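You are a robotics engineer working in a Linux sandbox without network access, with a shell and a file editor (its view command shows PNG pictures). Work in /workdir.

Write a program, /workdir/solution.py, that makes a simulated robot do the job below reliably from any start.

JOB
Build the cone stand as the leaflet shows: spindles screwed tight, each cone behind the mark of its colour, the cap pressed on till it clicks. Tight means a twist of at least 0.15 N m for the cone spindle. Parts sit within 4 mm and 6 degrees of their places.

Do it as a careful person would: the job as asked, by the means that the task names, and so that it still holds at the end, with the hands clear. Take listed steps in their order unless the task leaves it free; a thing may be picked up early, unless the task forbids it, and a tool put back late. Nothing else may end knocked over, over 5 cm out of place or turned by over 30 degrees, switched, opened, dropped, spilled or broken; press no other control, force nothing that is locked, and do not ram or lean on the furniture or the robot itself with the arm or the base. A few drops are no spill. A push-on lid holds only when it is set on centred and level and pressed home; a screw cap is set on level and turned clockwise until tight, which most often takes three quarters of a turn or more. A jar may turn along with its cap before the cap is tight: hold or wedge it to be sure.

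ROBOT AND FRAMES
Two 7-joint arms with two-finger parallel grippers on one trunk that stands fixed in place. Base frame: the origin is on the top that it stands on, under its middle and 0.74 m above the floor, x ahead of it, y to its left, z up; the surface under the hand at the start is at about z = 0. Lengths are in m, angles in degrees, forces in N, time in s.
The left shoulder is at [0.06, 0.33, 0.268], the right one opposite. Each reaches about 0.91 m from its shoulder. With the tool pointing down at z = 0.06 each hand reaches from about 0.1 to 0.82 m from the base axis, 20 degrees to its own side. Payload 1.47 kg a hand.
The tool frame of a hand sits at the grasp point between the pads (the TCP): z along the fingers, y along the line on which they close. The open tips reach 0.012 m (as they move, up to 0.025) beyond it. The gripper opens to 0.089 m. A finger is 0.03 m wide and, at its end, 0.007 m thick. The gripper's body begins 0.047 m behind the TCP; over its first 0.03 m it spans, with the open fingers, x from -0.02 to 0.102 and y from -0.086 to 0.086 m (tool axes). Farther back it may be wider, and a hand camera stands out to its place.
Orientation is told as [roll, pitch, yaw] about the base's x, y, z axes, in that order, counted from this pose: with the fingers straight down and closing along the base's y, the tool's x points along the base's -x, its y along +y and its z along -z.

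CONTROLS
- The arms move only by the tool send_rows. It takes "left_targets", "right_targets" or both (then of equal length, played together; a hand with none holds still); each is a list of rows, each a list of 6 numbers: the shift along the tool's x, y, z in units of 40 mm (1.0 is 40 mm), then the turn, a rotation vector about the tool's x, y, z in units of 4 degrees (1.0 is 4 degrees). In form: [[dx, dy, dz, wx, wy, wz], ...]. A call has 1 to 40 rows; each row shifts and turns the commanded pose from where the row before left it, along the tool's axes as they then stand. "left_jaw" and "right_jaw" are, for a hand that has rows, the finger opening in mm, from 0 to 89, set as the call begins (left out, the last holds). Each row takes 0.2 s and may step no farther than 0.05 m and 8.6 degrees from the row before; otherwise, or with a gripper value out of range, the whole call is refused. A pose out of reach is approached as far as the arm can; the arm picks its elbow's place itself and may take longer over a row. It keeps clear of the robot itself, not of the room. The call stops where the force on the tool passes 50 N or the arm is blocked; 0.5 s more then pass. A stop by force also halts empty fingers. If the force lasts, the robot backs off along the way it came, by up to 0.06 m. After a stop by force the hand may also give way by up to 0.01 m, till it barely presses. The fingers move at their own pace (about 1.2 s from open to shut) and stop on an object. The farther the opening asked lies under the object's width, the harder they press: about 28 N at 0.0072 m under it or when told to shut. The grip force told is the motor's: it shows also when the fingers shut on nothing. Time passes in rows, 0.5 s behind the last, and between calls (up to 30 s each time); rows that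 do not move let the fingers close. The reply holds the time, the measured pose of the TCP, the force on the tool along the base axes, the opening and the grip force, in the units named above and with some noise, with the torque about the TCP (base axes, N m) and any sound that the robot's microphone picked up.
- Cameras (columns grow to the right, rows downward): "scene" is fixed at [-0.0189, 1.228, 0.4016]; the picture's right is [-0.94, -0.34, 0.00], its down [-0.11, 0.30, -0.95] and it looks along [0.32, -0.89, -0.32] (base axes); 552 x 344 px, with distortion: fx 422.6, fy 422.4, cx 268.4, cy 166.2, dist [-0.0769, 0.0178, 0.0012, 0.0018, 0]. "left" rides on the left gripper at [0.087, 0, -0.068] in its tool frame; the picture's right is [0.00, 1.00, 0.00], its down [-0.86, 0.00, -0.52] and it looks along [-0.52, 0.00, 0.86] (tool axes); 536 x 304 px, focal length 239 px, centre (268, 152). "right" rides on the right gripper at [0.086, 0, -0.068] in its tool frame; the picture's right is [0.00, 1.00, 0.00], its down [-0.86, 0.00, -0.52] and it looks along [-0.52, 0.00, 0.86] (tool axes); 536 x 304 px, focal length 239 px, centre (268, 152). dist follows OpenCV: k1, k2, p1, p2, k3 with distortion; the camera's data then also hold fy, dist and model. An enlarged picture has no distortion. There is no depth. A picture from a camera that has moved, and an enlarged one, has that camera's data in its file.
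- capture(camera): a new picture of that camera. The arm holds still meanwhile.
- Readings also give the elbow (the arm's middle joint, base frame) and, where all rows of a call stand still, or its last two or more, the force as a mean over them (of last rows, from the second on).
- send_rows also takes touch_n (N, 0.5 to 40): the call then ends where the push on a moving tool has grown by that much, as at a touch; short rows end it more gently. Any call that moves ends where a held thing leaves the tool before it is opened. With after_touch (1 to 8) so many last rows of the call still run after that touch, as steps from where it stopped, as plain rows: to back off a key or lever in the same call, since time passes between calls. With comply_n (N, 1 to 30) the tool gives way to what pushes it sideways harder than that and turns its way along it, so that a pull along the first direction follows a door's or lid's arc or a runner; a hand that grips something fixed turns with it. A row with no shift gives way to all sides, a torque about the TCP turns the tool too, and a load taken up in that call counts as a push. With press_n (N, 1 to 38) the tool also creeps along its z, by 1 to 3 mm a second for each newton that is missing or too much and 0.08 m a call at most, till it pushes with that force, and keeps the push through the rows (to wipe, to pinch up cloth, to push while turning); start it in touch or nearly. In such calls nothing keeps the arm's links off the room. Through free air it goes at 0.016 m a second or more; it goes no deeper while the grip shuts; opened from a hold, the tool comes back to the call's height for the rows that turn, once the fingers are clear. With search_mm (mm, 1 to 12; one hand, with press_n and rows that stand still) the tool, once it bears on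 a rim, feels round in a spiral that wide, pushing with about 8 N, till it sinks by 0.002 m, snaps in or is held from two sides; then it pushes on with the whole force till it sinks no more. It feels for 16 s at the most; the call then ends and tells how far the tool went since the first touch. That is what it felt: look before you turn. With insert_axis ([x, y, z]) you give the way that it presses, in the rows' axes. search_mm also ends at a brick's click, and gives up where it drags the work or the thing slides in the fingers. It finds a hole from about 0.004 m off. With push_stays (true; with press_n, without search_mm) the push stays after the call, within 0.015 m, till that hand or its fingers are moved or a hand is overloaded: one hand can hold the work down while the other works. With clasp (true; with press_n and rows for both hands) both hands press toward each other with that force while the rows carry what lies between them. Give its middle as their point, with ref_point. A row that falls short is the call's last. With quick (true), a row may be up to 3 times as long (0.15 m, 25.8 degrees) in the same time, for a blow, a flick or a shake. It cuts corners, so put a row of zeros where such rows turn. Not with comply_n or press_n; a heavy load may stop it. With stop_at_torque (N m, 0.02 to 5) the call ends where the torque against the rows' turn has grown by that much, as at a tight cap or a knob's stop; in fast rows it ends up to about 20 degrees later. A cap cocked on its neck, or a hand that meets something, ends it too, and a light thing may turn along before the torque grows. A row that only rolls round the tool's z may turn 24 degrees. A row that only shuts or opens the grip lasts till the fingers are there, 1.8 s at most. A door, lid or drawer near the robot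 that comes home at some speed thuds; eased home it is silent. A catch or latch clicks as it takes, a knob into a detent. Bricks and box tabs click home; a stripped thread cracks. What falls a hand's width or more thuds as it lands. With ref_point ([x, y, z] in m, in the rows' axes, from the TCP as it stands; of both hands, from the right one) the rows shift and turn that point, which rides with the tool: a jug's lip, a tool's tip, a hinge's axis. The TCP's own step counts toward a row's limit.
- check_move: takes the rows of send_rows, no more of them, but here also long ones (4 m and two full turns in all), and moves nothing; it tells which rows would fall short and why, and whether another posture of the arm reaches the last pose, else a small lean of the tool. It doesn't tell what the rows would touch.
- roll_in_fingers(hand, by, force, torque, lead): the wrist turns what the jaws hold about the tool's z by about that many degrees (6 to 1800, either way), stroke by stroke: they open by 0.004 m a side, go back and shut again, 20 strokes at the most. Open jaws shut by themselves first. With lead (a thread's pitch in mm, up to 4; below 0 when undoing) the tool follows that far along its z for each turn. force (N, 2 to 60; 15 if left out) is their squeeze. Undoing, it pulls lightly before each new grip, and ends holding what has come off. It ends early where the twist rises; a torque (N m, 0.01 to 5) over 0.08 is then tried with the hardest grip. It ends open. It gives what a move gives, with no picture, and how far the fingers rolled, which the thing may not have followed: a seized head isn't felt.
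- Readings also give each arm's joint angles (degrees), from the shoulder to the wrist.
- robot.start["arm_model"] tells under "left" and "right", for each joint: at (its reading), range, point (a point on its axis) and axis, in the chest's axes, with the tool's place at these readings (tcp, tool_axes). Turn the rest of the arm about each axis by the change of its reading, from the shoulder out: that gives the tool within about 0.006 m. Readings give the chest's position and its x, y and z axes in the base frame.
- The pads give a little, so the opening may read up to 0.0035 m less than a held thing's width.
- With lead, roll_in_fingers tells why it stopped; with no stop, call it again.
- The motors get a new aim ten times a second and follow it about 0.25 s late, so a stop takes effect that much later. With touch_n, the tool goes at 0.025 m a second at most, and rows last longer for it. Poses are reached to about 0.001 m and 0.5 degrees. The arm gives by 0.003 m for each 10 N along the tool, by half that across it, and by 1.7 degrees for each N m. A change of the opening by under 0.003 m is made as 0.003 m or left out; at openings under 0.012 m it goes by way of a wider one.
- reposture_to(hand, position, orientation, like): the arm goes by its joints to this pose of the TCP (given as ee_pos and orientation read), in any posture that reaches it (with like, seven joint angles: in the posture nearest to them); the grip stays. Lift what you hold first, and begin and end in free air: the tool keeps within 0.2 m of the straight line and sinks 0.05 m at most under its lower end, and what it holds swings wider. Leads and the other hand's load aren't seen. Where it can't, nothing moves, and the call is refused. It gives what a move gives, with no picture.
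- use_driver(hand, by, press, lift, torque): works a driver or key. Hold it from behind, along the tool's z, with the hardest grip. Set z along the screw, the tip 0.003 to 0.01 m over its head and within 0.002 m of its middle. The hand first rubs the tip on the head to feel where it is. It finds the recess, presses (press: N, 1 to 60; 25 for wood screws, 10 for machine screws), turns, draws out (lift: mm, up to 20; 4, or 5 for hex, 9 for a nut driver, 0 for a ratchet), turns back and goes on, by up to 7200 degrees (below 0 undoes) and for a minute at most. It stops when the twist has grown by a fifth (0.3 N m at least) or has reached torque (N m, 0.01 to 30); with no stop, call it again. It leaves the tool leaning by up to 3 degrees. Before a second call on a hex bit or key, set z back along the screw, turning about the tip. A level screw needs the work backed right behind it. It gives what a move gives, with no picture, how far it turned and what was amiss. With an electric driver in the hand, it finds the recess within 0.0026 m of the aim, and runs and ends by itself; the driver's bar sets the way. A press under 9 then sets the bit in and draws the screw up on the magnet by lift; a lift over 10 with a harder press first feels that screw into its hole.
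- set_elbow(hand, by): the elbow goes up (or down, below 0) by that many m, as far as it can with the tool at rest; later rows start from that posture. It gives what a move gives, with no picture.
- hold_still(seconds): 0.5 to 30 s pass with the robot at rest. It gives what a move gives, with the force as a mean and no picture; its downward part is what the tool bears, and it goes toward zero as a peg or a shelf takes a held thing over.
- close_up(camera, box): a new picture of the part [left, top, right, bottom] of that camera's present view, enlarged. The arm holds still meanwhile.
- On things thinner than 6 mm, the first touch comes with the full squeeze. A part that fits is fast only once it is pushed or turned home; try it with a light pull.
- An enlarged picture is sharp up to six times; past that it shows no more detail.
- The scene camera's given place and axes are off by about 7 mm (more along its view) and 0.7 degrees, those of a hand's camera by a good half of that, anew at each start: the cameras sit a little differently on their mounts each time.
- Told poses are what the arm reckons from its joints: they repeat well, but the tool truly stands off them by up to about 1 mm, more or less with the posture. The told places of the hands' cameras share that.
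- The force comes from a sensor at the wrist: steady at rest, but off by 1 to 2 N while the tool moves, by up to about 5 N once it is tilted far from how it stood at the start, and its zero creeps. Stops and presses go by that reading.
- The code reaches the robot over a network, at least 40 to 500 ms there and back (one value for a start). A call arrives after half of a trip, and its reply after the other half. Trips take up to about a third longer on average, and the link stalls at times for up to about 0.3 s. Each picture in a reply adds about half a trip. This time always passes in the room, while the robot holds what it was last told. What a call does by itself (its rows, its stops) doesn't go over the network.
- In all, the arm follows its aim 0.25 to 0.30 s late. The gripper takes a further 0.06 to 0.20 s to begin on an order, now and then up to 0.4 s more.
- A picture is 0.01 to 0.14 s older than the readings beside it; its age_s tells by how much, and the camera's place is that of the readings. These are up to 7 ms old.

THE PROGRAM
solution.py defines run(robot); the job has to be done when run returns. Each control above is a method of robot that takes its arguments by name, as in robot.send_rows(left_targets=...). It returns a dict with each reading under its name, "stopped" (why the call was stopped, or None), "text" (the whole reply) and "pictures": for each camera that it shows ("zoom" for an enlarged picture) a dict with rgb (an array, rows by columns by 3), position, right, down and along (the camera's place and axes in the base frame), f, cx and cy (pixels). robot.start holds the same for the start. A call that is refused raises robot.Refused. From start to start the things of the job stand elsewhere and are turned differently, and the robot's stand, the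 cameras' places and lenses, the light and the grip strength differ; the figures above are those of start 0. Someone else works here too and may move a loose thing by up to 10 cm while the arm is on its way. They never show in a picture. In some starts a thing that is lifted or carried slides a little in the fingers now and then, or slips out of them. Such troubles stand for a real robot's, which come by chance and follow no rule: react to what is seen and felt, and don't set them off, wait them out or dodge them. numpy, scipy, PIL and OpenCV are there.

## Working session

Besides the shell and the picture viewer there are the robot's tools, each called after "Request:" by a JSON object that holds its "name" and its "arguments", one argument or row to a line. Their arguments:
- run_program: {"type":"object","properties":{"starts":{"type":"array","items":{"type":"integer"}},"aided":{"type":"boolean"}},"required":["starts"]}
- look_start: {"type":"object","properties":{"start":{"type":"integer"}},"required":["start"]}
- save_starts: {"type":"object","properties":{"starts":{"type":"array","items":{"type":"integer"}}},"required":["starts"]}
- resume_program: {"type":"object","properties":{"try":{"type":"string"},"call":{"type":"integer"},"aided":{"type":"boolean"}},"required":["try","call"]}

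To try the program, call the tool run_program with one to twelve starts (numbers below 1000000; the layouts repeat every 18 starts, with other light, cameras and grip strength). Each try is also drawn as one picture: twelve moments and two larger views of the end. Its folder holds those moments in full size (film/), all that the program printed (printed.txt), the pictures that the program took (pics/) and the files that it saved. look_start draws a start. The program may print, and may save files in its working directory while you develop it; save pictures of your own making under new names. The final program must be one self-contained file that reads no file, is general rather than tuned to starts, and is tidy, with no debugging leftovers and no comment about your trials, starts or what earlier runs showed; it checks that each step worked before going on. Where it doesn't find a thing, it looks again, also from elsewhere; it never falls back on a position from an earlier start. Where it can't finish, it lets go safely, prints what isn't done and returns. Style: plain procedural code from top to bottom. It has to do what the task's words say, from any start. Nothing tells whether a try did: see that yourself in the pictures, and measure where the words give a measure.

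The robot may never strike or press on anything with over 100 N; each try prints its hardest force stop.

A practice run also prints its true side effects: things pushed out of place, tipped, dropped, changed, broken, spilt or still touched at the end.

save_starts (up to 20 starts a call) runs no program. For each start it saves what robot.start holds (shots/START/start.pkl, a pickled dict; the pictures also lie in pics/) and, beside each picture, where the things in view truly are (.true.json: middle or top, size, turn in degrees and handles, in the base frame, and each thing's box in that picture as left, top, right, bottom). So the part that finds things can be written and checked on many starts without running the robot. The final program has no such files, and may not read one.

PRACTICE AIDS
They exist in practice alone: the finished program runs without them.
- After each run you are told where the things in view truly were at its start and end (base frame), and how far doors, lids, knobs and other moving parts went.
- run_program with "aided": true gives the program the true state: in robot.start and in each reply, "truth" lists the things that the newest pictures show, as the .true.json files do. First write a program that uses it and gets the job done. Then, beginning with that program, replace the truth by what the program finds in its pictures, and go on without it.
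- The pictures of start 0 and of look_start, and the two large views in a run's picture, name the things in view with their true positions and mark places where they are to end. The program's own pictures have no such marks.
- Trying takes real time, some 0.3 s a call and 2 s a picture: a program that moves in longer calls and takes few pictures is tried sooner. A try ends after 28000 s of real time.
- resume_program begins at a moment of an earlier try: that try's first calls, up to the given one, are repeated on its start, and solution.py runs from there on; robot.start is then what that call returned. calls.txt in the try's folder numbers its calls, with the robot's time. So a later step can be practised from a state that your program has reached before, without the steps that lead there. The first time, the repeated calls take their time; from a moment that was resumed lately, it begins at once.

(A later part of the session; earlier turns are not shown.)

```bash
cd /workdir && cat src/30_move.py src/40_vision.py
```

```text
# ---------------------------------------------------------------- moving

def rows_along(poses):
    steps = [inv(a) @ b for a, b in zip(poses, poses[1:])]
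    return [np.r_[step[:3, 3] / 0.04, rotation_vector(step) / 4].tolist() for step in steps]


def send(hand, goals, jaw=None, **options):
    """Takes the hand through the poses, one row each, and returns the last reply."""
    if jaw is not None:
        options[hand + "_jaw"] = float(np.clip(jaw * 1000, 0, 89))
    for first in range(0, len(goals), 40):
        part = goals[first:first + 40]
        reply = act("send_rows", **{hand + "_targets": rows_along([state.aims[hand]] + part)}, **options)
        is_free_of_load = norm(force(hand)) < 2
        state.aims[hand] = part[-1]
        if reply["stopped"] or (is_free_of_load and apart(tcp(hand), part[-1]) > 0.003):
            state.aims[hand] = tcp(hand)
            break
    check_load(hand)
    return reply


def move(hand, goal, step=0.04, **options):
    """Goes in a straight line."""
    return send(hand, line_of(state.aims[hand], goal, step)[1:], **options)


def move_freely(hand, goal, **options):
    """Goes in a straight line on which nothing should be met."""
    reply = move(hand, goal, **options)
    if reply["stopped"] or apart(tcp(hand), goal) > 0.008:
        raise Failed("the %s hand did not get where it should (%s)" % (hand, reply["stopped"] or "out of reach"))


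def creep(hand, goal, step):
    """Goes slowly in a straight line, and stops at a touch. Tells whether the hand got there."""
    is_stopped = move(hand, goal, step, touch_n=5)["stopped"]
    return apart(tcp(hand), goal) < (0.0015 if is_stopped else 0.003)


def can_move(hand, *goals):
    poses = [tcp(hand)]
    for goal in goals:
        poses += line_of(poses[-1], goal, 0.03)[1:]
    return "every row is in reach" in act("check_move", **{hand + "_targets": rows_along(poses)[:40]})["text"]


def set_jaw(hand, opening):
    if abs(gap(hand) - opening) > 0.003:
        send(hand, [state.aims[hand]], jaw=opening)


def steady_force(hand):
    act("hold_still", seconds=0.5)
    return force(hand)


def check_load(hand):
    """Keeps a held thing's pose with the hand, and notices if it has left the fingers."""
    load = state.loads[hand]
    if load:
        load.thing.pose = tcp(hand) @ inv(load.grasp)
        if gap(hand) < 0.006:
            state.loads[hand], state.retreats[hand] = None, raised(tcp(hand), 0.08)
            load.thing.lost = True
            raise Failed("the %s slipped out of the fingers" % load.thing.kind)


def standing_things():
    held = [load.thing for load in state.loads.values() if load]
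    return [thing for thing in state.things if not thing.lost and not any(thing is h for h in held)]


def path_clearance(hand, angles, poses):
    """The least room round the hand, its load and the arm on a way."""
    body = hand_balls(gap(hand))
    load = state.loads[hand]
    if load:
        points = apply(inv(load.grasp), corners(load.thing)[::3])
        body = np.vstack([body, np.c_[points, np.full(len(points), 0.003)]])
    body = moved_balls(poses, body)
    links = arm_balls(hand, angles)
    room = solids(standing_things() + [TABLE])
    return min(clearance(np.vstack([body, links]), room), clearance(body, solids(fixtures())) + 0.015,
               ball_clearance(np.vstack([body[::7], links]), robot_balls(other(hand))[::3]) + 0.005)


def stages(hand, start, end, height):
    """Joint angles that part a long way into short ones, with the tool kept up at this height."""
    stops = np.linspace(start, end, int(np.abs(end - start)[:6].max() / 50) + 2)
    for k in range(1, len(stops) - 1):
        pose = forward(hand, stops[k])[1][0]
        lifted = posture(hand, raised(pose, max(0, height - pose[2, 3])), stops[k])
        if lifted is not None:
            stops[k] = lifted
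    return stops


def crossing(hand, goal, angles, lowest):
    """The lowest roomy way to cross over to above the goal: its height and its stops. None if all are blocked."""
    start, now, ways = tcp(hand), joints(hand), []
    for height in np.arange(lowest, 0.56, 0.025):
        first, last = (raised(pose, max(0, height - pose[2, 3])) for pose in (start, goal))
        ends = now if height <= start[2, 3] else posture(hand, first, now), posture(hand, last, angles)
        if ends[0] is not None and ends[1] is not None:
            stops = stages(hand, *ends, height)
            way = np.vstack([np.linspace(a, b, int(np.abs(b - a).max() / 3) + 2) for a, b in zip(stops, stops[1:])])
            room = path_clearance(hand, way, forward(hand, way)[1])
            found = SimpleNamespace(height=height, stops=stops[1:], poses=[*forward(hand, stops)[1][1:-1], last],
                                    cost=height / 50 - room)
            if room > 0.03:
                return found
            if room > 0.012:
                ways.append(found)
    return min(ways, key=lambda way: way.cost, default=None)


def reposture(hand, pose, angles):
    """Goes by the joints. Tells whether the robot found a way."""
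    orientation = Rotation.from_matrix((pose @ DOWN)[:3, :3]).as_euler("xyz", degrees=True)
    try:
        reply = act("reposture_to", hand=hand, position=pose[:3, 3].tolist(),
                    orientation=orientation.tolist(), like=angles.tolist())
    except Failed:
        return False
    state.aims[hand] = tcp(hand) if reply["stopped"] else pose
    check_load(hand)
    if reply["stopped"]:
        raise Failed("the %s arm was stopped on its way (%s)" % (hand, reply["stopped"]))
    return True


def travel(hand, goal, angles=None):
    """Takes the hand to a pose in free air, over whatever stands between."""
    angles = posture(hand, goal) if angles is None else angles
    if angles is None:
        raise Failed("a pose is out of the %s hand's reach" % hand)
    if np.abs(angles - joints(hand)).max() < 25 and apart(tcp(hand), goal) < 0.1:
        if path_clearance(hand, [joints(hand), angles], line_of(tcp(hand), goal)) > 0.008:
            return move_freely(hand, goal)
    if tcp(hand)[2, 3] < 0.15 and not can_move(hand, raised(tcp(hand), 0.15)):
        move(hand, tcp(hand) @ shift(z=-0.07), 0.01, touch_n=10)
    way = crossing(hand, goal, angles, min(tcp(hand)[2, 3], goal[2, 3]))
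    while way:
        if way.height > tcp(hand)[2, 3] + 0.002:
            move_freely(hand, raised(tcp(hand), way.height - tcp(hand)[2, 3]))
        if all(reposture(hand, pose, stop) for pose, stop in zip(way.poses, way.stops)):
            return move_freely(hand, goal)
        way = crossing(hand, goal, angles, way.height + 0.04)
    raise Failed("no clear way for the %s hand" % hand)


# ---------------------------------------------------------------- measuring in pictures

def mount_of(hand, picture):
    """The camera's told pose in the tool frame."""
    pose = shift(*picture["position"])
    pose[:3, :3] = Rotation.from_matrix(np.array([picture[k] for k in ("right", "down", "along")]).T).as_matrix()
    return inv(tcp(hand)) @ pose


def new_view(hand, picture):
    rgb = np.asarray(picture["rgb"], np.float32)
    return SimpleNamespace(hand=hand, tool=tcp(hand), f=picture["f"], rgb=rgb, size=np.array(rgb.shape[1::-1]),
                           centre=np.array([picture["cx"], picture["cy"]]) - 0.5,
                           smooth=cv2.GaussianBlur(rgb, (0, 0), 0.8),
                           robot=np.vstack([robot_balls(h) for h in HANDS]))


def blank_view(hand, tool):
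    """What the whole picture would cover with the tool at this pose."""
    lens = state.lenses[hand]
    return SimpleNamespace(hand=hand, tool=tool, f=lens.f, size=lens.size, centre=lens.centre,
                           robot=moved_balls(tool, hand_balls(gap(hand))))


def camera(view):
    return view.tool @ state.mounts[view.hand]


def project(view, points):
    local = apply(inv(camera(view)), points)
    return view.centre + view.f * local[..., :2] / np.maximum(local[..., 2:], 0.005)


def on_level(view, pixels, height):
    """Where the rays of these pixels meet a level plane."""
    pixels, eye = np.asarray(pixels, float), camera(view)
    rays = np.concatenate([(pixels - view.centre) / view.f, np.ones(pixels.shape[:-1] + (1,))], -1) @ eye[:3, :3].T
    return eye[:3, 3] + rays * (height - eye[2, 3]) / np.minimum(rays[..., 2:], -1e-3)


def inside(view, pixels, margin=4):
    return ((pixels > margin) & (pixels < view.size - 1 - margin)).all(-1)


def take(hand, points=None, margin=0.012):
    """A new picture: the whole one, or one enlarged round these points."""
    if points is None:
        return new_view(hand, act("capture", camera=hand)["pictures"][hand])
    whole = blank_view(hand, tcp(hand))
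    pixels = np.clip(project(whole, points), 0, whole.size)
    border = margin * whole.f / norm(np.mean(points, 0) - camera(whole)[:3, 3])
    share = np.clip(((np.ptp(pixels, axis=0) + 2 * border) / whole.size).max(), 1 / 6, 1)
    corner = np.clip((pixels.min(0) + pixels.max(0) - share * whole.size) / 2, 0, (1 - share) * whole.size)
    box = np.r_[corner, corner + share * whole.size].round(2).tolist()
    return new_view(hand, act("close_up", camera=hand, box=box)["pictures"]["zoom"])


def hidden(view, points, thing):
    """Which of these points of the thing lie behind the robot or behind a solid piece."""
    eye = camera(view)[:3, 3]
    lengths = norm(points - eye, axis=1)
    rays = (points - eye) / lengths[:, None]
    spheres = view.robot[norm(view.robot[:, :3] - eye, axis=1) > view.robot[:, 3] + 0.02]
    depth = np.clip(rays @ (spheres[:, :3] - eye).T, 0, lengths[:, None])
    squares = ((spheres[:, :3] - eye) ** 2).sum(1) - 2 * depth * (rays @ (spheres[:, :3] - eye).T) + depth ** 2
    covered = (squares < (spheres[:, 3] + 0.002) ** 2).any(1)
    others = [t for t in state.things if t is not thing and not t.lost] + fixtures()
    for covers, swell, short in ((solids([thing]), -0.0004, 0), (solids(others, "opaque"), 0.0012, 0.004)):
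        for planes, _, _ in covers:
            start = planes[:, :3] @ eye + planes[:, 3] - swell
            slope = rays @ planes[:, :3].T + 1e-12
            crossing = -start / slope
            covered |= (np.where(slope < 0, crossing, 0).max(1)
                        < np.minimum(np.where(slope > 0, crossing, 9).min(1), lengths - short))
    return covered


def outline(thing, view):
    """Points on the thing's outlines that the view shows, their outward normals and their tones."""
    found, rings = [np.zeros((0, 9))], []
    for part in thing.pieces:
        world = apply(thing.pose, part.points)
        if part.tone is None or apply(inv(camera(view)), world)[:, 2].min() < 0.01:
            continue
        pixels = project(view, world)
        ring = cv2.convexHull(pixels.astype(np.float32), returnPoints=False)[:, 0]
        rings.append((part.tone, pixels[ring].astype(np.float32)))
        ring = np.r_[ring, ring[0]]
        sides = np.diff(pixels[ring], axis=0)
        walked = np.r_[0, np.cumsum(norm(sides, axis=1) + 1e-6)]
        count = int(np.clip(walked[-1] / 5, 20, 90))
        at = (np.arange(count) + 0.5) * walked[-1] / count
        side = np.searchsorted(walked, at) - 1
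        part_way = ((at - walked[side]) / np.diff(walked)[side])[:, None]
        points = (1 - part_way) * part.points[ring[side]] + part_way * part.points[ring[side + 1]]
        normals = sides[side, ::-1] * [1, -1] / np.diff(walked)[side, None]
        found.append(np.c_[points, normals, np.tile(part.tone, (count, 1))])
    found = np.vstack(found)
    world = apply(thing.pose, found[:, :3])
    pixels, outer = project(view, world), np.ones(len(world), bool)
    for tone, ring in rings:
        if not tone[3]:
            same = np.flatnonzero((found[:, 5:] == tone).all(1))
            outer[same] &= np.array([cv2.pointPolygonTest(ring, pixel, True) < 0.3 for pixel in pixels[same].tolist()])
    shown = outer & inside(view, pixels)
    shown[shown] = ~hidden(view, world[shown], thing)
    return SimpleNamespace(points=found[shown, :3], normals=found[shown, 3:5], tones=found[shown, 5:],
                           share=shown.sum() / max(outer.sum(), 1))


def nudge(frame, amounts):
    """A small motion (shifts in m, turns in degrees) about the frame's origin and axes."""
    return frame @ shift(*amounts[:3]) @ turn(*amounts[3:]) @ inv(frame)


def slide(thing, view, frame, span):
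    """Moves the thing, within the span, to where its outlines best lie on the picture's edges."""
    seen = outline(thing, view)
    if len(seen.points) < 8:
        return
    some = slice(None, None, len(seen.points) // 130 + 1)
    local = apply(inv(frame) @ thing.pose, seen.points[some])
    free = np.flatnonzero(span)
    steps = 33 if len(free) < 3 else 15
    units = np.zeros((steps ** len(free), 6))
    units[:, free] = list(itertools.product(np.linspace(-1, 1, steps), repeat=len(free)))
    trials = units * span
    pixels = project(view, apply(frame, local + trials[:, None, :3] + np.cross(np.radians(trials[:, None, 3:]), local)))
    x, y = np.moveaxis(np.clip(pixels.round().astype(int), 0, view.size - 1), -1, 0)
    blur = max(0.8, max(span[:3]) / steps * view.f / norm(middle(thing) - camera(view)[:3, 3]))
    dy, dx = np.gradient(cv2.GaussianBlur(view.rgb, (0, 0), blur), axis=(0, 1))
    score = -0.03 * (units ** 2).sum(1) * len(local)
    for tone in np.unique(seen.tones[some], axis=0):
        own = (seen.tones[some] == tone).all(1)
        drops = []
        for mix in (tone[:3], np.full(3, tone[3] / 2)):
            slope = np.stack([dx @ mix, dy @ mix], -1)
            slope /= norm(slope, axis=2, keepdims=True) + 5 / blur
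            drops.append(-(slope[y[:, own], x[:, own]] * seen.normals[some][own]).sum(2))
        score += (np.maximum(drops[0], np.abs(drops[1])) ** 2 * inside(view, pixels[:, own], 0)).sum(1)
    thing.pose = nudge(frame, trials[score.argmax()]) @ thing.pose


def edges(thing, view, reach):
    """For each outline point, the plane through the camera that holds the nearest fitting edge."""
    seen = outline(thing, view)
    pixel = norm(middle(thing) - camera(view)[:3, 3]) / view.f
    result = SimpleNamespace(view=view, points=seen.points[:0], planes=seen.points[:0], pixel=pixel,
                             misses=np.zeros(0), shown=len(seen.points), share=seen.share)
    if len(seen.points) < 8:
        return result
    radius = int(np.clip(reach / pixel, 3, 30))
    offsets = np.arange(-radius - 1, radius + 2)
    pixels = project(view, apply(thing.pose, seen.points))
    grid = (pixels[:, None] + offsets[:, None] * seen.normals[:, None]).astype(np.float32)
    values = cv2.remap(view.smooth, grid[..., 0], grid[..., 1], cv2.INTER_LINEAR, borderMode=cv2.BORDER_REPLICATE)
    change = (values[:, :-2] - values[:, 2:]) / 2
    drop = np.maximum((change * seen.tones[:, None, :3]).sum(2), norm(change, axis=2) * seen.tones[:, 3:])
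    peaks = drop[:, 1:-1] * (drop[:, 1:-1] >= drop[:, :-2]) * (drop[:, 1:-1] >= drop[:, 2:])
    best = (np.sqrt(np.maximum(peaks, 0)) * np.exp(-0.5 * (offsets[2:-2] / radius) ** 2)).argmax(1)
    before, peak, after = (drop[np.arange(len(best)), best + k] for k in range(3))
    misses = offsets[2:-2][best] + np.clip((before - after) / np.minimum(2 * (before + after) - 4 * peak, -1e-6), -1, 1)
    good = (peak > 2) & (peak >= before) & (peak >= after)
    spots = (pixels + misses[:, None] * seen.normals - view.centre) / view.f
    planes = np.c_[seen.normals, -(spots * seen.normals).sum(1)]
    result.points, result.misses = seen.points[good], misses[good]
    result.planes = (planes / norm(planes, axis=1, keepdims=True))[good]
    return result


def solve(thing, prior, sightings, frame, spread, tolerance, mount_spread=(0,) * 6, play=0):
    """Sets the thing's pose, and if asked the camera's mount, so that outlines lie on their edges.

    The spreads say how far each may differ from what was known; `play` is the error of each told tool pose.
    Blur may make all outlines of a picture a little too wide or too narrow; that is allowed for too.
    """
    hand = sightings[0].view.hand
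    mount = state.mounts[hand]
    units = np.tile([1, 1, 1, np.pi / 180, np.pi / 180, np.pi / 180], 2)
    spread = np.r_[spread, mount_spread]
    offset = inv(frame) @ thing.pose @ inv(prior) @ frame
    amounts = np.r_[offset[:3, 3], rotation_vector(offset), np.zeros(6)]
    for _ in range(6):
        normal, wanted = np.eye(12), -np.divide(amounts, spread, out=np.zeros(12), where=spread > 0)
        for sighting in sightings:
            to_camera = inv(camera(sighting.view)) @ frame
            local = apply(inv(frame) @ thing.pose, sighting.points)
            seen, planes = apply(to_camera, local), sighting.planes
            turned = planes @ to_camera[:3, :3]
            misses = (planes * seen).sum(1)
            slopes = np.c_[turned, np.cross(local, turned), -planes, -np.cross(seen, planes)] * units * spread
            noise = max(0.00015, sighting.pixel / 3)
            weights = 10 / (len(misses) + 10) / noise ** 2 / (1 + (misses / max(tolerance, noise)) ** 2)
            shared = np.c_[planes * play, np.full(len(planes), noise)]
            loose = shared.T * weights
            weighted = slopes.T * weights - (loose @ slopes).T @ np.linalg.solve(loose @ shared + np.eye(4), loose)
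            normal += weighted @ slopes
            wanted -= weighted @ misses
        amounts += np.linalg.solve(normal, wanted) * spread
        thing.pose = nudge(frame, amounts[:6]) @ prior
        state.mounts[hand] = mount @ shift(*amounts[6:9]) @ turn(*amounts[9:])


def match(thing, view, frame, spread, span):
    """Fits the thing to the view. The result's `support` is the share of its outline that lies on edges."""
    prior, best = thing.pose, None
    slide(thing, view, frame, np.array(span, float))
    for start in (thing.pose, prior):
        thing.pose = start
        for reach in (0.003, 0.0015, 0.0008):
            solve(thing, prior, [edges(thing, view, reach)], frame, spread, reach / 4)
        sighting = edges(thing, view, 0.002)
        close = np.abs(sighting.misses) < max(1, 0.0007 / sighting.pixel)
        sighting.support, sighting.pose = close.sum() / max(sighting.shown, 20), thing.pose
        if not best or sighting.support > best.support:
            best = sighting
        if best.support > 0.85:
            break
    thing.pose = best.pose
    return best
```

```bash
cd /workdir && cat src/50_find.py src/55_look.py
```

```text
# ---------------------------------------------------------------- finding things

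# Things known by two spots: their colours, how far apart they are, and the point between them.
PAIRS = {"base": ("yellow", "red", 2 * MARK_X / 1000, np.array([0, MARK_Y, SLAB_TOP]) / 1000),
         "leaflet": ("yellow", "red", 0.086, on_leaflet(100, 100, 47, 47)[0] / 1000),
         "bar": ("red", "red", 0.170, np.array([0, 0, 0.012]))}
# Things known by one patch: its colour, the height of its middle, and the leans at which the thing can rest.
PATCHES = {"rack": ("wood", 0.015, [0]), "dish": ("cream", 0.005, [0]), "cap": ("dark", 0.011, [0]),
           "spindle": ("blue", 0.042, [0, 93.8]),
           "red cone": ("red", 0.095, [0, 98.6]), "yellow cone": ("yellow", 0.095, [0, 98.6]),
           "lower pole": ("cream", 0.075, [90]), "upper pole": ("cream", 0.085, [92])}


def colour_mask(view, colour):
    """Where the picture has this colour, with the table's grey taken as neutral."""
    pixels = view.smooth[::4, ::4].reshape(-1, 3)
    greys = pixels[(np.ptp(pixels, axis=1) < 0.3 * pixels.max(1)) & (pixels.max(1) > 60)]
    grey = state.greys.setdefault(view.hand, np.median(greys, 0))
    hue, saturation, value = cv2.split(cv2.cvtColor(view.smooth / grey, cv2.COLOR_RGB2HSV))
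    if colour == "dark":
        return (value < 0.5) & (saturation < 0.5)
    if colour == "cream":
        is_tinted = (saturation > 0.07) & (value > 0.8) | (saturation > 0.04) & (value > 1.15)
        return (hue > 15) & (hue < 70) & (saturation < 0.35) & is_tinted
    centre, width, least = {"red": (-3, 17, 0.3), "wood": (24, 10, 0.35),
                            "yellow": (48, 14, 0.42), "blue": (210, 20, 0.45)}[colour]
    return (np.abs(wrapped(hue - centre)) < width) & (saturation > least) & (value > 0.3)


def silhouette(view, points):
    return cv2.convexHull(np.clip(project(view, points), -3000, 3000).round().astype(np.int32))


def patches(view, colour, height):
    """The patches of a colour, taken as lying level at this height."""
    mask = colour_mask(view, colour).astype(np.uint8)
    for thing in standing_things():
        if colour == PATCHES.get(thing.kind, ["cream"])[0]:
            for points in (apply(thing.pose, part.points) for part in thing.pieces):
                if apply(inv(camera(view)), points)[:, 2].min() > 0.01 and thing.kind != "backdrop":
                    cv2.fillConvexPoly(mask, silhouette(view, points), 0)
    count, labels, sizes, _ = cv2.connectedComponentsWithStats(mask)
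    found = []
    for label in np.flatnonzero(sizes[1:, cv2.CC_STAT_AREA] >= 5) + 1:
        points = on_level(view, np.argwhere(labels == label)[:, ::-1], height)[:, :2]
        centre, sides, angle = cv2.minAreaRect(points.astype(np.float32))
        found.append(SimpleNamespace(centre=np.array(centre), length=max(sides), pixels=len(points),
                                     direction=angle + 90 * (sides[1] > sides[0])))
    return found


def guesses(kind, view):
    """Poses at which the picture's colours suggest such a thing."""
    found = []
    if kind in PAIRS:
        *colours, distance, between = PAIRS[kind]
        spots = ([p.centre for p in patches(view, colour, between[2]) if 0.006 < p.length < 0.05] for colour in colours)
        for first, second in itertools.product(*spots):
            if abs(norm(second - first) / distance - 1) < 0.12:
                found += [shift(*(first + second) / 2) @ turn(z=heading(second - first) + flip) @ shift(*-between[:2])
                          for flip in (0, 180)]
        return found
    colour, height, leans = PATCHES[kind]
    points = corners(new_thing(kind, None))
    for tilt in leans:
        attitude = raised(turn(y=tilt), -apply(turn(y=tilt), points)[:, 2].min())
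        anchor = apply(attitude, [0, 0, height])
        for patch, flip in itertools.product(patches(view, colour, anchor[2]), (0, 180)):
            pose = shift(*patch.centre) @ turn(z=patch.direction + flip) @ shift(*-anchor[:2]) @ attitude
            if (tilt or kind == "rack" or not flip) and 0.2 < patch.pixels / (
                    cv2.contourArea(silhouette(view, apply(pose, points))) + 1) < 1.5:
                found.append(pose)
    if kind.endswith("pole"):
        found += [rack.pose @ shift(x, 0, 0.012) for rack in all_of("rack") for x in (-0.045, 0.045)]
    return found


def all_of(kind):
    return [thing for thing in state.things if thing.kind == kind]


def resting_spread(thing):
    """How a thing that rests on the table may differ from its pose: shifts, then turns."""
    if thing.kind.endswith("pole") and lean(thing.pose) < 10:
        return np.array([0.003, 0.003, 0, 0.3, 0.3, 3])
    is_round = thing.kind in GRIPS and GRIPS[thing.kind].spin < 90 and not 30 < lean(thing.pose) < 150
    return np.array([0.01, 0.01, 0, 0, 0, 0 if is_round else 8])


def match_resting(thing, view, span=0.012):
    spread = resting_spread(thing)
    frame = shift(*features(thing).mean(0)[:2])
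    return match(thing, view, frame, spread, [span, span, 0, 0, 0, spread[5] if spread[5] > 3 else 0])


def features(thing):
    return apply(thing.pose, np.vstack([part.points for part in thing.pieces if part.tone]))


def evidence(thing, views):
    """How well the views agree that the thing is about where its pose says."""
    sightings = [match_resting(new_thing(thing.kind, thing.pose), view, 0.006) for view in views]
    shares = np.array([sighting.share for sighting in sightings]) ** 2
    return shares @ [sighting.support for sighting in sightings] / (shares.sum() + 0.15)


def detect(kind, views):
    """The things of this kind that the views show apart from the known ones, the surest first."""
    found = []
    for view in views:
        for pose in guesses(kind, view):
            thing = new_thing(kind, pose)
            if min(norm(middle(thing) - arm.shoulder) for arm in state.arms.values()) > 0.85:
                continue
            if match_resting(thing, view, 0.02 if kind in ("dish", "red cone", "yellow cone") else 0.008).support < 0.4:
                continue
            spot = np.array([[*middle(thing), 0]])
            taken = kind != "base" and clearance(spot, solids(standing_things() + fixtures())) < 0.002
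            twice = any(norm(middle(thing) - middle(t)) < 0.004 and np.allclose(thing.pose, t.pose, atol=0.1)
                        for t in found)
            if not taken and not twice:
                thing.evidence = evidence(thing, views)
                found.append(thing)
    return sorted((thing for thing in found if thing.evidence > 0.45), key=lambda thing: -thing.evidence)


# ---------------------------------------------------------------- looking round

HIGH = 0.40


def home(hand, azimuth, radius):
    """A high pose, in this direction from the shoulder, from which the camera looks down on the table."""
    return (shift(*state.arms[hand].shoulder[:2], HIGH) @ turn(z=azimuth) @ shift(x=radius)
            @ turn(z=180) @ DOWN @ turn(y=15))


def bearing(hand, point):
    return heading(point - state.arms[hand].shoulder)


def look_from(hand, pose):
    travel(hand, pose)
    return take(hand)


def overlooks(hand, point):
    """Free poses from which the point is seen from above, each from another side."""
    radius = norm((point - state.arms[hand].shoulder)[:2])
    poses = (home(hand, bearing(hand, point) + swing, np.clip(radius + beyond, 0.22, 0.45))
             for swing, beyond in ((0, 0.03), (-30, 0.08), (30, 0.08), (0, -0.1), (-60, 0), (60, 0), (0, 0.2)))
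    return (pose for pose in poses if is_free(hand, pose))


def find(kind, point, views):
    """Finds a thing of this kind in the views, to which more from round the point are added while it is in doubt."""
    found = detect(kind, views)
    for pose in overlooks(state.main, point):
        if found and (len(views) > 1 or found[0].evidence > 0.7):
            break
        if not any(is_like(view.tool, pose, 0.01, 3) for view in views):
            views.append(look_from(state.main, pose))
            found = detect(kind, views)
    if not found:
        raise Failed("no %s is to be seen" % kind)
    return found[0]


def rise(hand):
    """Goes straight up, above everything on the table."""
    if tcp(hand)[2, 3] < HIGH - 0.01:
        move(hand, raised(tcp(hand), HIGH - tcp(hand)[2, 3]))


def find_again(thing):
    for hand in HANDS:
        rise(hand)
    put(thing, find(thing.kind, middle(thing), []).pose)
    thing.lost = False


def put(thing, pose):
    """Gives the thing a new pose, and takes along what is built on it."""
    for rider in state.things:
        if rider.carrier is thing:
            put(rider, pose @ inv(thing.pose) @ rider.pose)
    thing.pose = pose


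def notice_changes(view):
    """Follows the loose things that the view shows to have been moved. Tells whether there were any."""
    changed = False
    for thing in standing_things():
        if thing.kind in GRIPS and not thing.carrier:
            sighting = match_resting(new_thing(thing.kind, thing.pose), view, 0.006)
            if sighting.share > 0.5 and sighting.support < 0.35:
                thing.lost = True
                found = [t for t in detect(thing.kind, [view]) if 0.01 < norm(middle(t) - middle(thing)) < 0.13]
                thing.lost = False
                if found and found[0].evidence > 0.6:
                    thing.pose, changed = found[0].pose, True
    return changed


def viewpoint(hand, point, distance, swing, off_axis=18):
    """The upright tool pose that has the point before its camera, turned by `swing` from facing the arm."""
    yaw = heading(point - state.arms[hand].shoulder) + 180 + swing
    ray = distance * np.array([-np.sin(np.radians(off_axis)), 0, np.cos(np.radians(off_axis))])
    return shift(*point) @ turn(z=yaw) @ DOWN @ shift(*-(state.mounts[hand][:3, 3] + ray))


def is_free(hand, pose):
    angles = posture(hand, pose)
    return (angles is not None and awkwardness(angles) < 3
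            and path_clearance(hand, angles, line_of(pose, raised(pose, 0.15), 0.03)) > 0.025)


def calibrate(record, viewpoints):
    """Looks at the base from further sides, and finds its pose together with the camera's true mount."""
    hand, base = state.main, state.base
    for distance, swing, off_axis in viewpoints:
        pose = viewpoint(hand, middle(base), distance, swing, off_axis)
        if not is_free(hand, pose):
            continue
        travel(hand, pose)
        frame = shift(*middle(base))
        sighting = match(new_thing("base", base.pose), take(hand, features(base), 0.02), frame,
                         [0.01, 0.01, 0.01, 0.5, 0.5, 3], [0.014, 0.014, 0, 0, 0, 0])
        if sighting.support > 0.45:
            close = np.abs(sighting.misses) < 1.5
            sighting.points, sighting.planes = sighting.points[close], sighting.planes[close]
            record.sightings.append(sighting)
            state.mounts[hand] = record.mount
            solve(base, record.pose, record.sightings, frame, resting_spread(base), 0.02,
                  [0.002, 0.002, 0.005, 0.3, 0.3, 0.3], 0.0003)


def park(hand):
    """Draws the hand in, turns it away from the work as far as the room allows, and stands the arm up."""
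    away = 1 if hand == "left" else -1
    for azimuth in (70, 35, 0, -35):
        way = [home(hand, a, 0.2) for a in np.linspace(bearing(hand, tcp(hand)[:3, 3]), away * azimuth, 6)]
        if all(is_free(hand, pose) for pose in way):
            travel(hand, way[-1])
            return move(hand, raised(home(hand, away * azimuth, 0.22), 0.25))


def find_base():
    """Looks down with both hands, first from the directions in which they stand."""
    views, first = [], {hand: bearing(hand, tcp(hand)[:3, 3]) for hand in HANDS}
    for hand in HANDS:
        rise(hand)
    for part, radius in ((1, 0.27), (0.5, 0.24), (0, 0.24), (1, 0.33)):
        views += [look_from(hand, home(hand, part * first[hand], radius)) for hand in HANDS]
        found = detect("base", views)
        if found and found[0].evidence > 0.6:
            return found[0]
    raise Failed("no base is to be seen")


def kit_area():
    """The stretch of table that the kit and its leaflet take up."""
    points = [apply(thing.pose, corners(thing)) for thing in standing_things() if thing.kind in ("base", "leaflet")]
    return ConvexHull(np.vstack(points + [middle(thing) for thing in standing_things() if thing.kind in GRIPS])[:, :2])


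def find_parts(behind, views):
    """Adds the kit's parts to the known things. One that is not found counts as lost till it is needed."""
    for side in (-0.26, 0.28):
        poses = overlooks(state.main, apply(state.base.pose, [side, 0.03, 0]))
        views += [look_from(state.main, pose) for pose in itertools.islice(poses, 1)]
    for kind in ("red cone", "yellow cone", "rack", "dish", "dish", "bar",
                 "lower pole", "upper pole", "spindle", "spindle", "cap"):
        try:
            thing = find(kind, behind, views)
        except Failed:
            thing = new_thing(kind, shift(*behind))
            thing.lost = True
        state.things.append(thing)
    state.area = kit_area()


def survey():
    """Finds the kit, chooses the hand that builds, and measures how its camera sits."""
    state.things, state.bulges = [], []
    base = state.base = find_base()
    state.things.append(base)
    hand = state.main = min(HANDS, key=lambda h: norm(middle(base) - state.arms[h].shoulder))
    idle = other(hand)
    travel(idle, home(idle, bearing(idle, tcp(idle)[:3, 3]), 0.2))

    views, behind = [], apply(base.pose, [0, 0.14, 0])
    leaflet = find("leaflet", behind, views)
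    backdrop = shift(*leaflet.pose[:2, 3]) @ turn(z=heading(base.pose[:, 0]))
    state.things += [leaflet, new_thing("backdrop", backdrop)]
    park(idle)
    state.bulges = [SimpleNamespace(pose=shift(*arm_balls(idle, joints(idle))[0, :2]), pieces=BULGE)]

    record = SimpleNamespace(mount=state.mounts[hand], pose=base.pose, sightings=[])
    calibrate(record, [(0.36, 0, 15), (0.34, 80, 25), (0.34, -80, 25)])
    find_parts(behind, views)
    calibrate(record, [(0.2, -50, 15), (0.2, 0, 25), (0.2, 50, 15)])
    if len(record.sightings) < 3:
        raise Failed("the base could not be measured")
    for thing in standing_things():
        if thing.kind not in ("base", "backdrop"):
            match_resting(thing, max(views, key=lambda view: outline(thing, view).share))
    state.red_side = red_side(base, views)


def red_side(base, views):
    """On which side of the base's middle its red mark lies: -1 or 1."""
    votes = 0
    for view, side in itertools.product(views, (-1, 1)):
        pixel = project(view, apply(base.pose, np.array([side * MARK_X, MARK_Y, SLAB_TOP]) / 1000))
        if inside(view, pixel):
            x, y = pixel.round().astype(int)
            votes += side * (int(colour_mask(view, "red")[y, x]) - int(colour_mask(view, "yellow")[y, x]))
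    if not votes:
        raise Failed("the colours of the marks could not be told")
    return np.sign(votes)
```

```bash
cd /workdir && cat src/60_plan.py src/70_handle.py
```

```text
# ---------------------------------------------------------------- choosing grasps

def grip(width, upright, lying=(), spin=20, slant=45):
    """A thing's width, and the heights along its axis at which it is taken when upright and when lying."""
    return SimpleNamespace(width=width / 1000, upright=np.array(upright) / 1000, lying=np.array(lying) / 1000,
                           spin=spin, slant=slant)


GRIPS = {"dish": grip(24, [10], slant=25),
         "spindle": grip(22, [73], [45, 62, 28, 10]),
         "red cone": grip(52, [132], [95, 120, 70]),
         "yellow cone": grip(52, [132], [95, 120, 70]),
         "lower pole": grip(16, [126, 138], [100, 75, 125], spin=90),
         "upper pole": grip(16, [120], [95, 70, 120], spin=90),
         "bar": grip(24, [13], spin=180, slant=25),
         "cap": grip(25, [13], [9])}
TILTS = (0, 10, 20, 30, 37, 45, 55, 65, 75, 90, 105, 120)
BACK_OFF = 0.085


def padded_hand(opening):
    spheres = hand_balls(opening)
    spheres[spheres[:, 3] > 0.01, 3] += 0.004
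    return spheres


def hand_room(pose, opening, width, room, own):
    """The least room round the hand at a grasp or a release, and on its ways there and away."""
    opened, back = padded_hand(opening), pose @ shift(z=-BACK_OFF)
    least = min(clearance(moved_balls(pose, opened), room + own), clearance(moved_balls(pose, hand_balls(width)), room))
    for way, obstacles in ((line_of(pose, back), room + own), (line_of(back, raised(back, 0.2), 0.02), room),
                           (line_of(pose, raised(pose, 0.2)), room)):
        if least > 0:
            least = min(least, clearance(moved_balls(way, opened), obstacles))
    return least


def stance(hand, pose, hover, things):
    """How awkward the arm is at the pose, and its joint angles at the hover before it; None if it cannot.

    A pose like one at which something has gone wrong counts as more awkward.
    """
    found = postures(hand, pose)
    if not len(found):
        return None
    cost = awkwardness(found) + np.abs(found[:, 6]) / 200
    body = moved_balls(pose, HAND_BODY[HAND_BODY[:, 2] > -0.16])
    room = things + solids([TABLE, MAST, state.arms[other(hand)].column] + state.bulges)
    for k in np.argsort(cost)[:24:3]:
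        links = arm_balls(hand, found[k])
        if clearance(links, room) < 0.015 or ball_clearance(body, links[:12]) < 0.005:
            continue
        angles = posture(hand, hover, found[k])
        if angles is not None and np.abs(angles - found[k]).max() < 60:
            setbacks = sum(is_like(tried, pose, 0.02, angle) for tried in state.tried for angle in (15, 50, 181))
            return SimpleNamespace(cost=cost[k] + setbacks, angles=angles)
    return None


def surroundings(thing):
    """The other things, the same with the robot's fixed parts, and all of that with the table."""
    things = solids([t for t in standing_things() if t is not thing])
    return things, things + solids(fixtures()), things + solids(fixtures() + [TABLE])


def crowding(pose, opening, others):
    return 3 * max(0, 1 - clearance(moved_balls(pose, padded_hand(opening)), others) / 0.012)


def pickups(thing):
    """Every way to take hold of the thing where it is, the best first."""
    spec, lying = GRIPS[thing.kind], lean(thing.pose) > 30
    things, others, room = surroundings(thing)
    own, found = solids([thing]), []
    for (rank, height), spin, tilt in itertools.product(enumerate(spec.lying if lying else spec.upright),
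                                                        range(0, 360, spec.spin), {*TILTS, *np.negative(TILTS)}):
        frame = shift(z=height) @ turn(z=spin) @ DOWN @ turn(y=tilt)
        world = thing.pose @ frame
        slant, roll = lean(world @ DOWN), np.degrees(np.arcsin(abs(world[2, 1])))
        if slant > spec.slant + 6 * lying + 0.5 or roll > 25:
            continue
        for margin, depth in itertools.product((0.008, 0.004), (0.011, 0.008, 0.0055, 0.003, 0.001, -0.001)):
            if lying and depth * abs(np.sin(np.radians(tilt))) + 0.012 * abs(np.cos(np.radians(tilt))) < 0.0028:
                continue
            grasp, opening = frame @ shift(z=depth - finger_tip(spec.width)), spec.width + 2 * margin
            pose = thing.pose @ grasp
            if hand_room(pose, opening, spec.width, room, own) < 0.0012:
                continue
            cost = slant / 30 + roll / 10 + rank * 0.4 + (margin < 0.008) + crowding(pose, opening, others)
            arm = stance(state.main, pose, pose @ shift(z=-BACK_OFF), things)
            if arm:
                found.append(SimpleNamespace(hand=state.main, grasp=grasp, opening=opening, tilt=tilt,
                                             angles=arm.angles, cost=cost + arm.cost))
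            break
    return sorted(found, key=lambda pickup: pickup.cost)


def best_transfer(thing, choices, goals, rise):
    """The best of the pickups with which the thing can be set down at one of the goal poses, or None."""
    things, others, room = surroundings(thing)
    width, best, known = GRIPS[thing.kind].width, None, {}
    for pickup, goal in itertools.product(choices, goals):
        if best and pickup.cost >= best.cost:
            break
        pose = goal @ pickup.grasp
        key = (pickup.hand, pickup.opening, *(pose[:3].ravel() * 2000).round())
        if key not in known:
            known[key] = None
            if lean(pose @ DOWN) < 70 and hand_room(pose, pickup.opening, width, room, []) > 0.0012:
                known[key] = stance(pickup.hand, pose, raised(pose, rise), things)
        if known[key]:
            cost = pickup.cost + known[key].cost + crowding(pose, pickup.opening, others) + lean(pose @ DOWN) / 60
            if not best or cost < best.cost:
                best = SimpleNamespace(pickup=pickup, goal=goal, rise=rise, angles=known[key].angles, cost=cost)
    return best


def spot_costs(thing, spots):
    """For places on the table: how poor each is, the room round it, and how far it lies beyond the kit's area."""
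    others = surroundings(thing)[1]
    room = np.array([min(clearance(np.array([[*spot, 0.01, 0]]), others, 0.12) + 0.04,
                         clearance(np.array([[*spot, 0.15, 0]]), others, 0.16)) for spot in spots])
    radius = norm(spots - state.arms[state.main].shoulder[:2], axis=1)
    beyond = (spots @ state.area.equations[:, :2].T + state.area.equations[:, 2]).max(1)
    return (0.16 - room + np.maximum(np.abs(radius - 0.37) - 0.07, 0) + 3 * np.maximum(beyond, 0)) / 0.03, room, beyond


def open_spots(thing):
    """Bare places on the table among the kit's parts, those with most room and in easy reach first."""
    low, high = state.area.min_bound, state.area.max_bound
    spots = np.mgrid[low[0]:high[0]:0.02, low[1]:high[1]:0.02].reshape(2, -1).T
    cost, room, beyond = spot_costs(thing, spots)
    chosen = []
    for k in np.argsort(cost + norm(spots - middle(thing)[:2], axis=1) / 0.2):
        if room[k] > 0.08 and beyond[k] < 0 and all(norm(spots[k] - spot) > 0.07 for spot in chosen):
            chosen.append(spots[k])
    return chosen[:6]


def righting_cost(thing, pose):
    """How awkward the slanting grasp would be with which the thing, lying at this pose, can be stood up."""
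    things, others, _ = surroundings(thing)
    grasp = shift(*middle(new_thing(thing.kind, pose))[:2], 0.03) @ turn(z=heading(pose[:, 2])) @ DOWN @ turn(y=30)
    arm = stance(state.main, grasp, grasp @ shift(z=-BACK_OFF), things)
    return arm.cost + 3 * crowding(grasp, 0.04, others) + 3 if arm else 20


def plan_detour(thing, choices, rested):
    """A transfer to an open place from which the thing is easier to take, upright or as it lay; or None."""
    as_it_lay = shift(*-middle(new_thing(thing.kind, rested))[:2]) @ rested
    plans = []
    for rank, spot in enumerate(open_spots(thing)):
        turns = [shift(*spot) @ turn(z=yaw) for yaw in range(0, 360, 20)]
        ways = [(0, turns)]
        if lean(rested) > 30:
            ways += [(righting_cost(thing, pose @ as_it_lay), [pose @ as_it_lay]) for pose in turns]
        for later, goals in sorted(ways, key=lambda way: way[0])[:7]:
            plan = best_transfer(thing, choices[:40], goals, 0.04)
            if plan:
                plan.cost = max(plan.cost, later) + 0.2 * later + 0.3 * rank
                plans.append(plan)
        if plans and rank > 1:
            break
    return min(plans, key=lambda plan: plan.cost, default=None)


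def shoving_pose(thing, along, attitude, height):
    """The pose, in this attitude, with the shut fingertips this high and just behind the thing."""
    spheres, own = hand_balls(0), solids([thing])
    turned = moved_balls(attitude, spheres)
    tip = apply(attitude, [0, 0, finger_tip(0)])
    pose = shift(*(middle(thing) - tip)[:2], height - (turned[:, 2] - turned[:, 3]).min()) @ attitude
    while clearance(moved_balls(pose, spheres), own) < 0.004:
        pose = shift(*-0.003 * along) @ pose
    return pose


def plan_shove(thing):
    """The best straight push with the shut fingers that brings a hemmed-in thing into the open; or None."""
    things, others, room = surroundings(thing)
    points = apply(thing.pose, corners(thing)[::3])
    body, is_lying = np.c_[points, np.zeros(len(points))], 30 < lean(thing.pose) < 150
    squeeze = min(clearance(body, others), 0.003) - 0.003
    axis, lanes, plans = heading(thing.pose[:, 2 if is_lying else 0]), [], []
    for swing, length in itertools.product(range(0, 360, 30), (0.04, 0.06, 0.08, 0.1, 0.12)):
        along = turn(z=axis + swing)[:3, 0]
        if clearance(moved_balls(line_of(np.eye(4), shift(*length * along)), body), others) > squeeze:
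            cost = spot_costs(thing, (middle(thing) + length * along)[None, :2])[0][0]
            lanes.append((cost + length / 0.1 + 2 * is_lying * (swing % 180 > 0), swing, length))
    for cost, swing, length in sorted(lanes)[:8]:
        along = turn(z=axis + swing)[:3, 0]
        for yaw, tilt, roll, height in itertools.product((0, 180, 90, 270), (0, 20, -20, 35, -35), (0, 20, -20),
                                                         (0.004, 0.015)):
            own_cost = cost + np.hypot(tilt, roll) / 40 + (yaw % 180 > 0) + (height > 0.01) / 2
            if height > top(thing) - 0.007 or any(plan.cost < own_cost for plan in plans):
                continue
            start = shoving_pose(thing, along, turn(z=axis + swing + yaw) @ DOWN @ turn(y=tilt) @ turn(x=roll), height)
            end = shift(*(length + 0.004) * along) @ start
            if all(hand_room(pose, 0, 0, room, []) > 0.002 for pose in line_of(start, end, 0.03)):
                arms = [stance(state.main, pose, pose @ shift(z=-BACK_OFF), things) for pose in (start, end)]
                if all(arms):
                    plans.append(SimpleNamespace(start=start, end=end, angles=arms[0].angles,
                                                 cost=own_cost + max(arm.cost for arm in arms)))
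    return min(plans, key=lambda plan: plan.cost, default=None)


# ---------------------------------------------------------------- taking and setting down

def look_at(hand, thing, span):
    """Measures a resting thing anew. If it is not where it was, it counts as lost."""
    before = thing.pose
    sighting = match_resting(thing, take(hand, features(thing)), span)
    if sighting.shown < 20:
        thing.pose = before
    elif sighting.support < 0.4:
        thing.pose, thing.lost = before, True
        raise Failed("the %s is not where it was" % thing.kind)


def pick(thing, pickup):
    """Takes hold of the thing, looking at it again on the way down, and lifts it clear."""
    hand, planned = pickup.hand, middle(thing)
    state.tried.append(thing.pose @ pickup.grasp)
    travel(hand, thing.pose @ pickup.grasp @ shift(z=-BACK_OFF), pickup.angles)
    set_jaw(hand, pickup.opening)
    if notice_changes(take(hand)):
        raise Failed("something has been moved")
    look_at(hand, thing, 0.012)
    if norm(middle(thing) - planned) > 0.005:
        state.tried.pop()
        raise Failed("the %s has shifted" % thing.kind)
    if not can_move(hand, thing.pose @ pickup.grasp):
        raise Failed("the arm cannot come at the %s that way" % thing.kind)

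    state.retreats[hand] = tcp(hand)
    for back, step in ((0.045, 0.005), (0, 0.003)):
        goal = thing.pose @ pickup.grasp @ shift(z=-back)
        if not creep(hand, goal, step):
            raise Failed("the fingers met something on the way to the %s" % thing.kind)
        seen = thing.pose
        look_at(hand, thing, 0.004)
        if not back and apart(seen, thing.pose) > 0.002:
            move(hand, thing.pose @ pickup.grasp, 0.002, touch_n=5)
    set_jaw(hand, 0)
    if abs(gap(hand) - GRIPS[thing.kind].width) > 0.006:
        set_jaw(hand, pickup.opening)
        thing.lost = True
        raise Failed("the fingers did not close on the %s" % thing.kind)

    # The pads centre the thing and square it up, all but its pitch between them.
    pads = shift(z=finger_tip(gap(hand)) - 0.008)
    off = inv(thing.pose @ pickup.grasp @ pads) @ tcp(hand) @ pads
    grasp = pickup.grasp @ pads @ shift(off[0, 3], 0, off[2, 3]) @ turn(y=rotation_vector(off)[1]) @ inv(pads)
    state.loads[hand] = SimpleNamespace(hand=hand, thing=thing, grasp=grasp, opening=pickup.opening,
                                        rested=thing.pose, cost=0, tries=0)
    taken, state.retreats[hand] = tcp(hand), None
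    if move(hand, raised(taken, 0.04), 0.005, touch_n=15)["stopped"]:
        move(hand, taken, 0.003, touch_n=15)
        let_go(hand)
        raise Failed("the %s does not come up freely" % thing.kind)
    state.tried.pop()


def measure_load(hand):
    """Finds how the held thing sits between the fingers now. Tells whether it could be made out."""
    load = state.loads[hand]
    thing, before = load.thing, load.thing.pose
    pads = tcp(hand) @ shift(z=finger_tip(gap(hand)) - 0.008)
    view, best = take(hand, features(thing), 0.015), None
    for spread, span in (([0.0007, 0.0002, 0.0004, 0.2, 0.6, 0.2], [0.001, 0, 0, 0, 0, 0]),
                         ([0.003, 0.0003, 0.003, 0.7, 4, 0.5], [0.006, 0, 0.006, 0, 6, 0]),
                         ([0.008, 0.0005, 0.010, 1.5, 12, 1], [0.012, 0, 0.018, 0, 20, 0])):
        thing.pose = before
        sighting = match(thing, view, pads, spread, span)
        if not best or sighting.support > best.support + 0.07:
            best = sighting
        if best.support > 0.9:
            break
    thing.pose = best.pose if best.support > 0.45 else before
    load.grasp = inv(thing.pose) @ tcp(hand)
    return best.support > 0.45


def lower(hand, by, push=3):
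    """Goes down, slowly at the end, till it has come that far or pushes with that force. Tells which."""
    start = state.aims[hand]
    slow = raised(start, -max(0, by - 0.011))
    poses = line_of(start, slow, 0.003)[1:] + line_of(slow, raised(start, -by), 0.001)[1:]
    return bool(send(hand, poses, touch_n=push)["stopped"])


def let_go(hand):
    load, state.loads[hand] = state.loads[hand], None
    set_jaw(hand, load.opening)
    state.retreats[hand] = tcp(hand) @ shift(z=-BACK_OFF)


def retreat(hand):
    """Draws the hand back from where it worked. A held thing that will not come along is let go."""
    load, pose = state.loads[hand], state.retreats[hand]
    if pose is None:
        return
    if load and move(hand, pose, 0.003, touch_n=6)["stopped"]:
        load.thing.lost = True
        let_go(hand)
    pose, state.retreats[hand] = state.retreats[hand], None
    move_freely(hand, pose, step=0.015)


def set_down(hand, plan):
    """Sets the held thing on a bare place of the table."""
    load = state.loads[hand]
    thing = load.thing
    state.tried.append(plan.goal @ load.grasp)
    travel(hand, raised(plan.goal @ load.grasp, plan.rise), plan.angles)
    state.retreats[hand] = tcp(hand)
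    measure_load(hand)
    if not move(hand, raised(plan.goal @ load.grasp, 0.008), 0.004, touch_n=4)["stopped"]:
        if not lower(hand, 0.011, 2):
            lower(hand, 0.011, 2)
    thing.pose = shift(*(thing.pose - plan.goal)[:2, 3]) @ plan.goal
    thing.detours += 1
    state.tried.pop()
    let_go(hand)
    retreat(hand)
    look_at(hand, thing, 0.012)


def carry(thing, plan):
    pick(thing, plan.pickup)
    set_down(plan.pickup.hand, plan)


def shove(thing, plan):
    """Pushes the thing along the table with the shut fingers, and finds it again."""
    hand, planned = state.main, thing.pose
    state.tried.append(plan.start)
    travel(hand, plan.start @ shift(z=-BACK_OFF), plan.angles)
    set_jaw(hand, 0)
    look_at(hand, thing, 0.012)
    state.retreats[hand] = tcp(hand)
    start, end = (shift(*(thing.pose - planned)[:3, 3]) @ pose for pose in (plan.start, plan.end))
    if apart(start, plan.start) > 0.005 or move(hand, start, 0.004, touch_n=5)["stopped"]:
        raise Failed("the fingers cannot get behind the %s" % thing.kind)
    move(hand, end, 0.004, touch_n=6)
    thing.pose, thing.lost = shift(*(tcp(hand) - start)[:2, 3]) @ thing.pose, True
    thing.detours += 1
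    state.retreats[hand] = shift(*(start - end)[:3, 3] / 10) @ tcp(hand) @ shift(z=-BACK_OFF)
    retreat(hand)
    find_again(thing)


def put_aside(hand):
    """Frees the hand: what it holds goes to an open place or, failing that, back to where it was taken."""
    load = state.loads[hand]
    if load:
        back = SimpleNamespace(goal=load.rested, rise=0.04, angles=None)
        set_down(hand, plan_detour(load.thing, [load], load.rested) or back)
```

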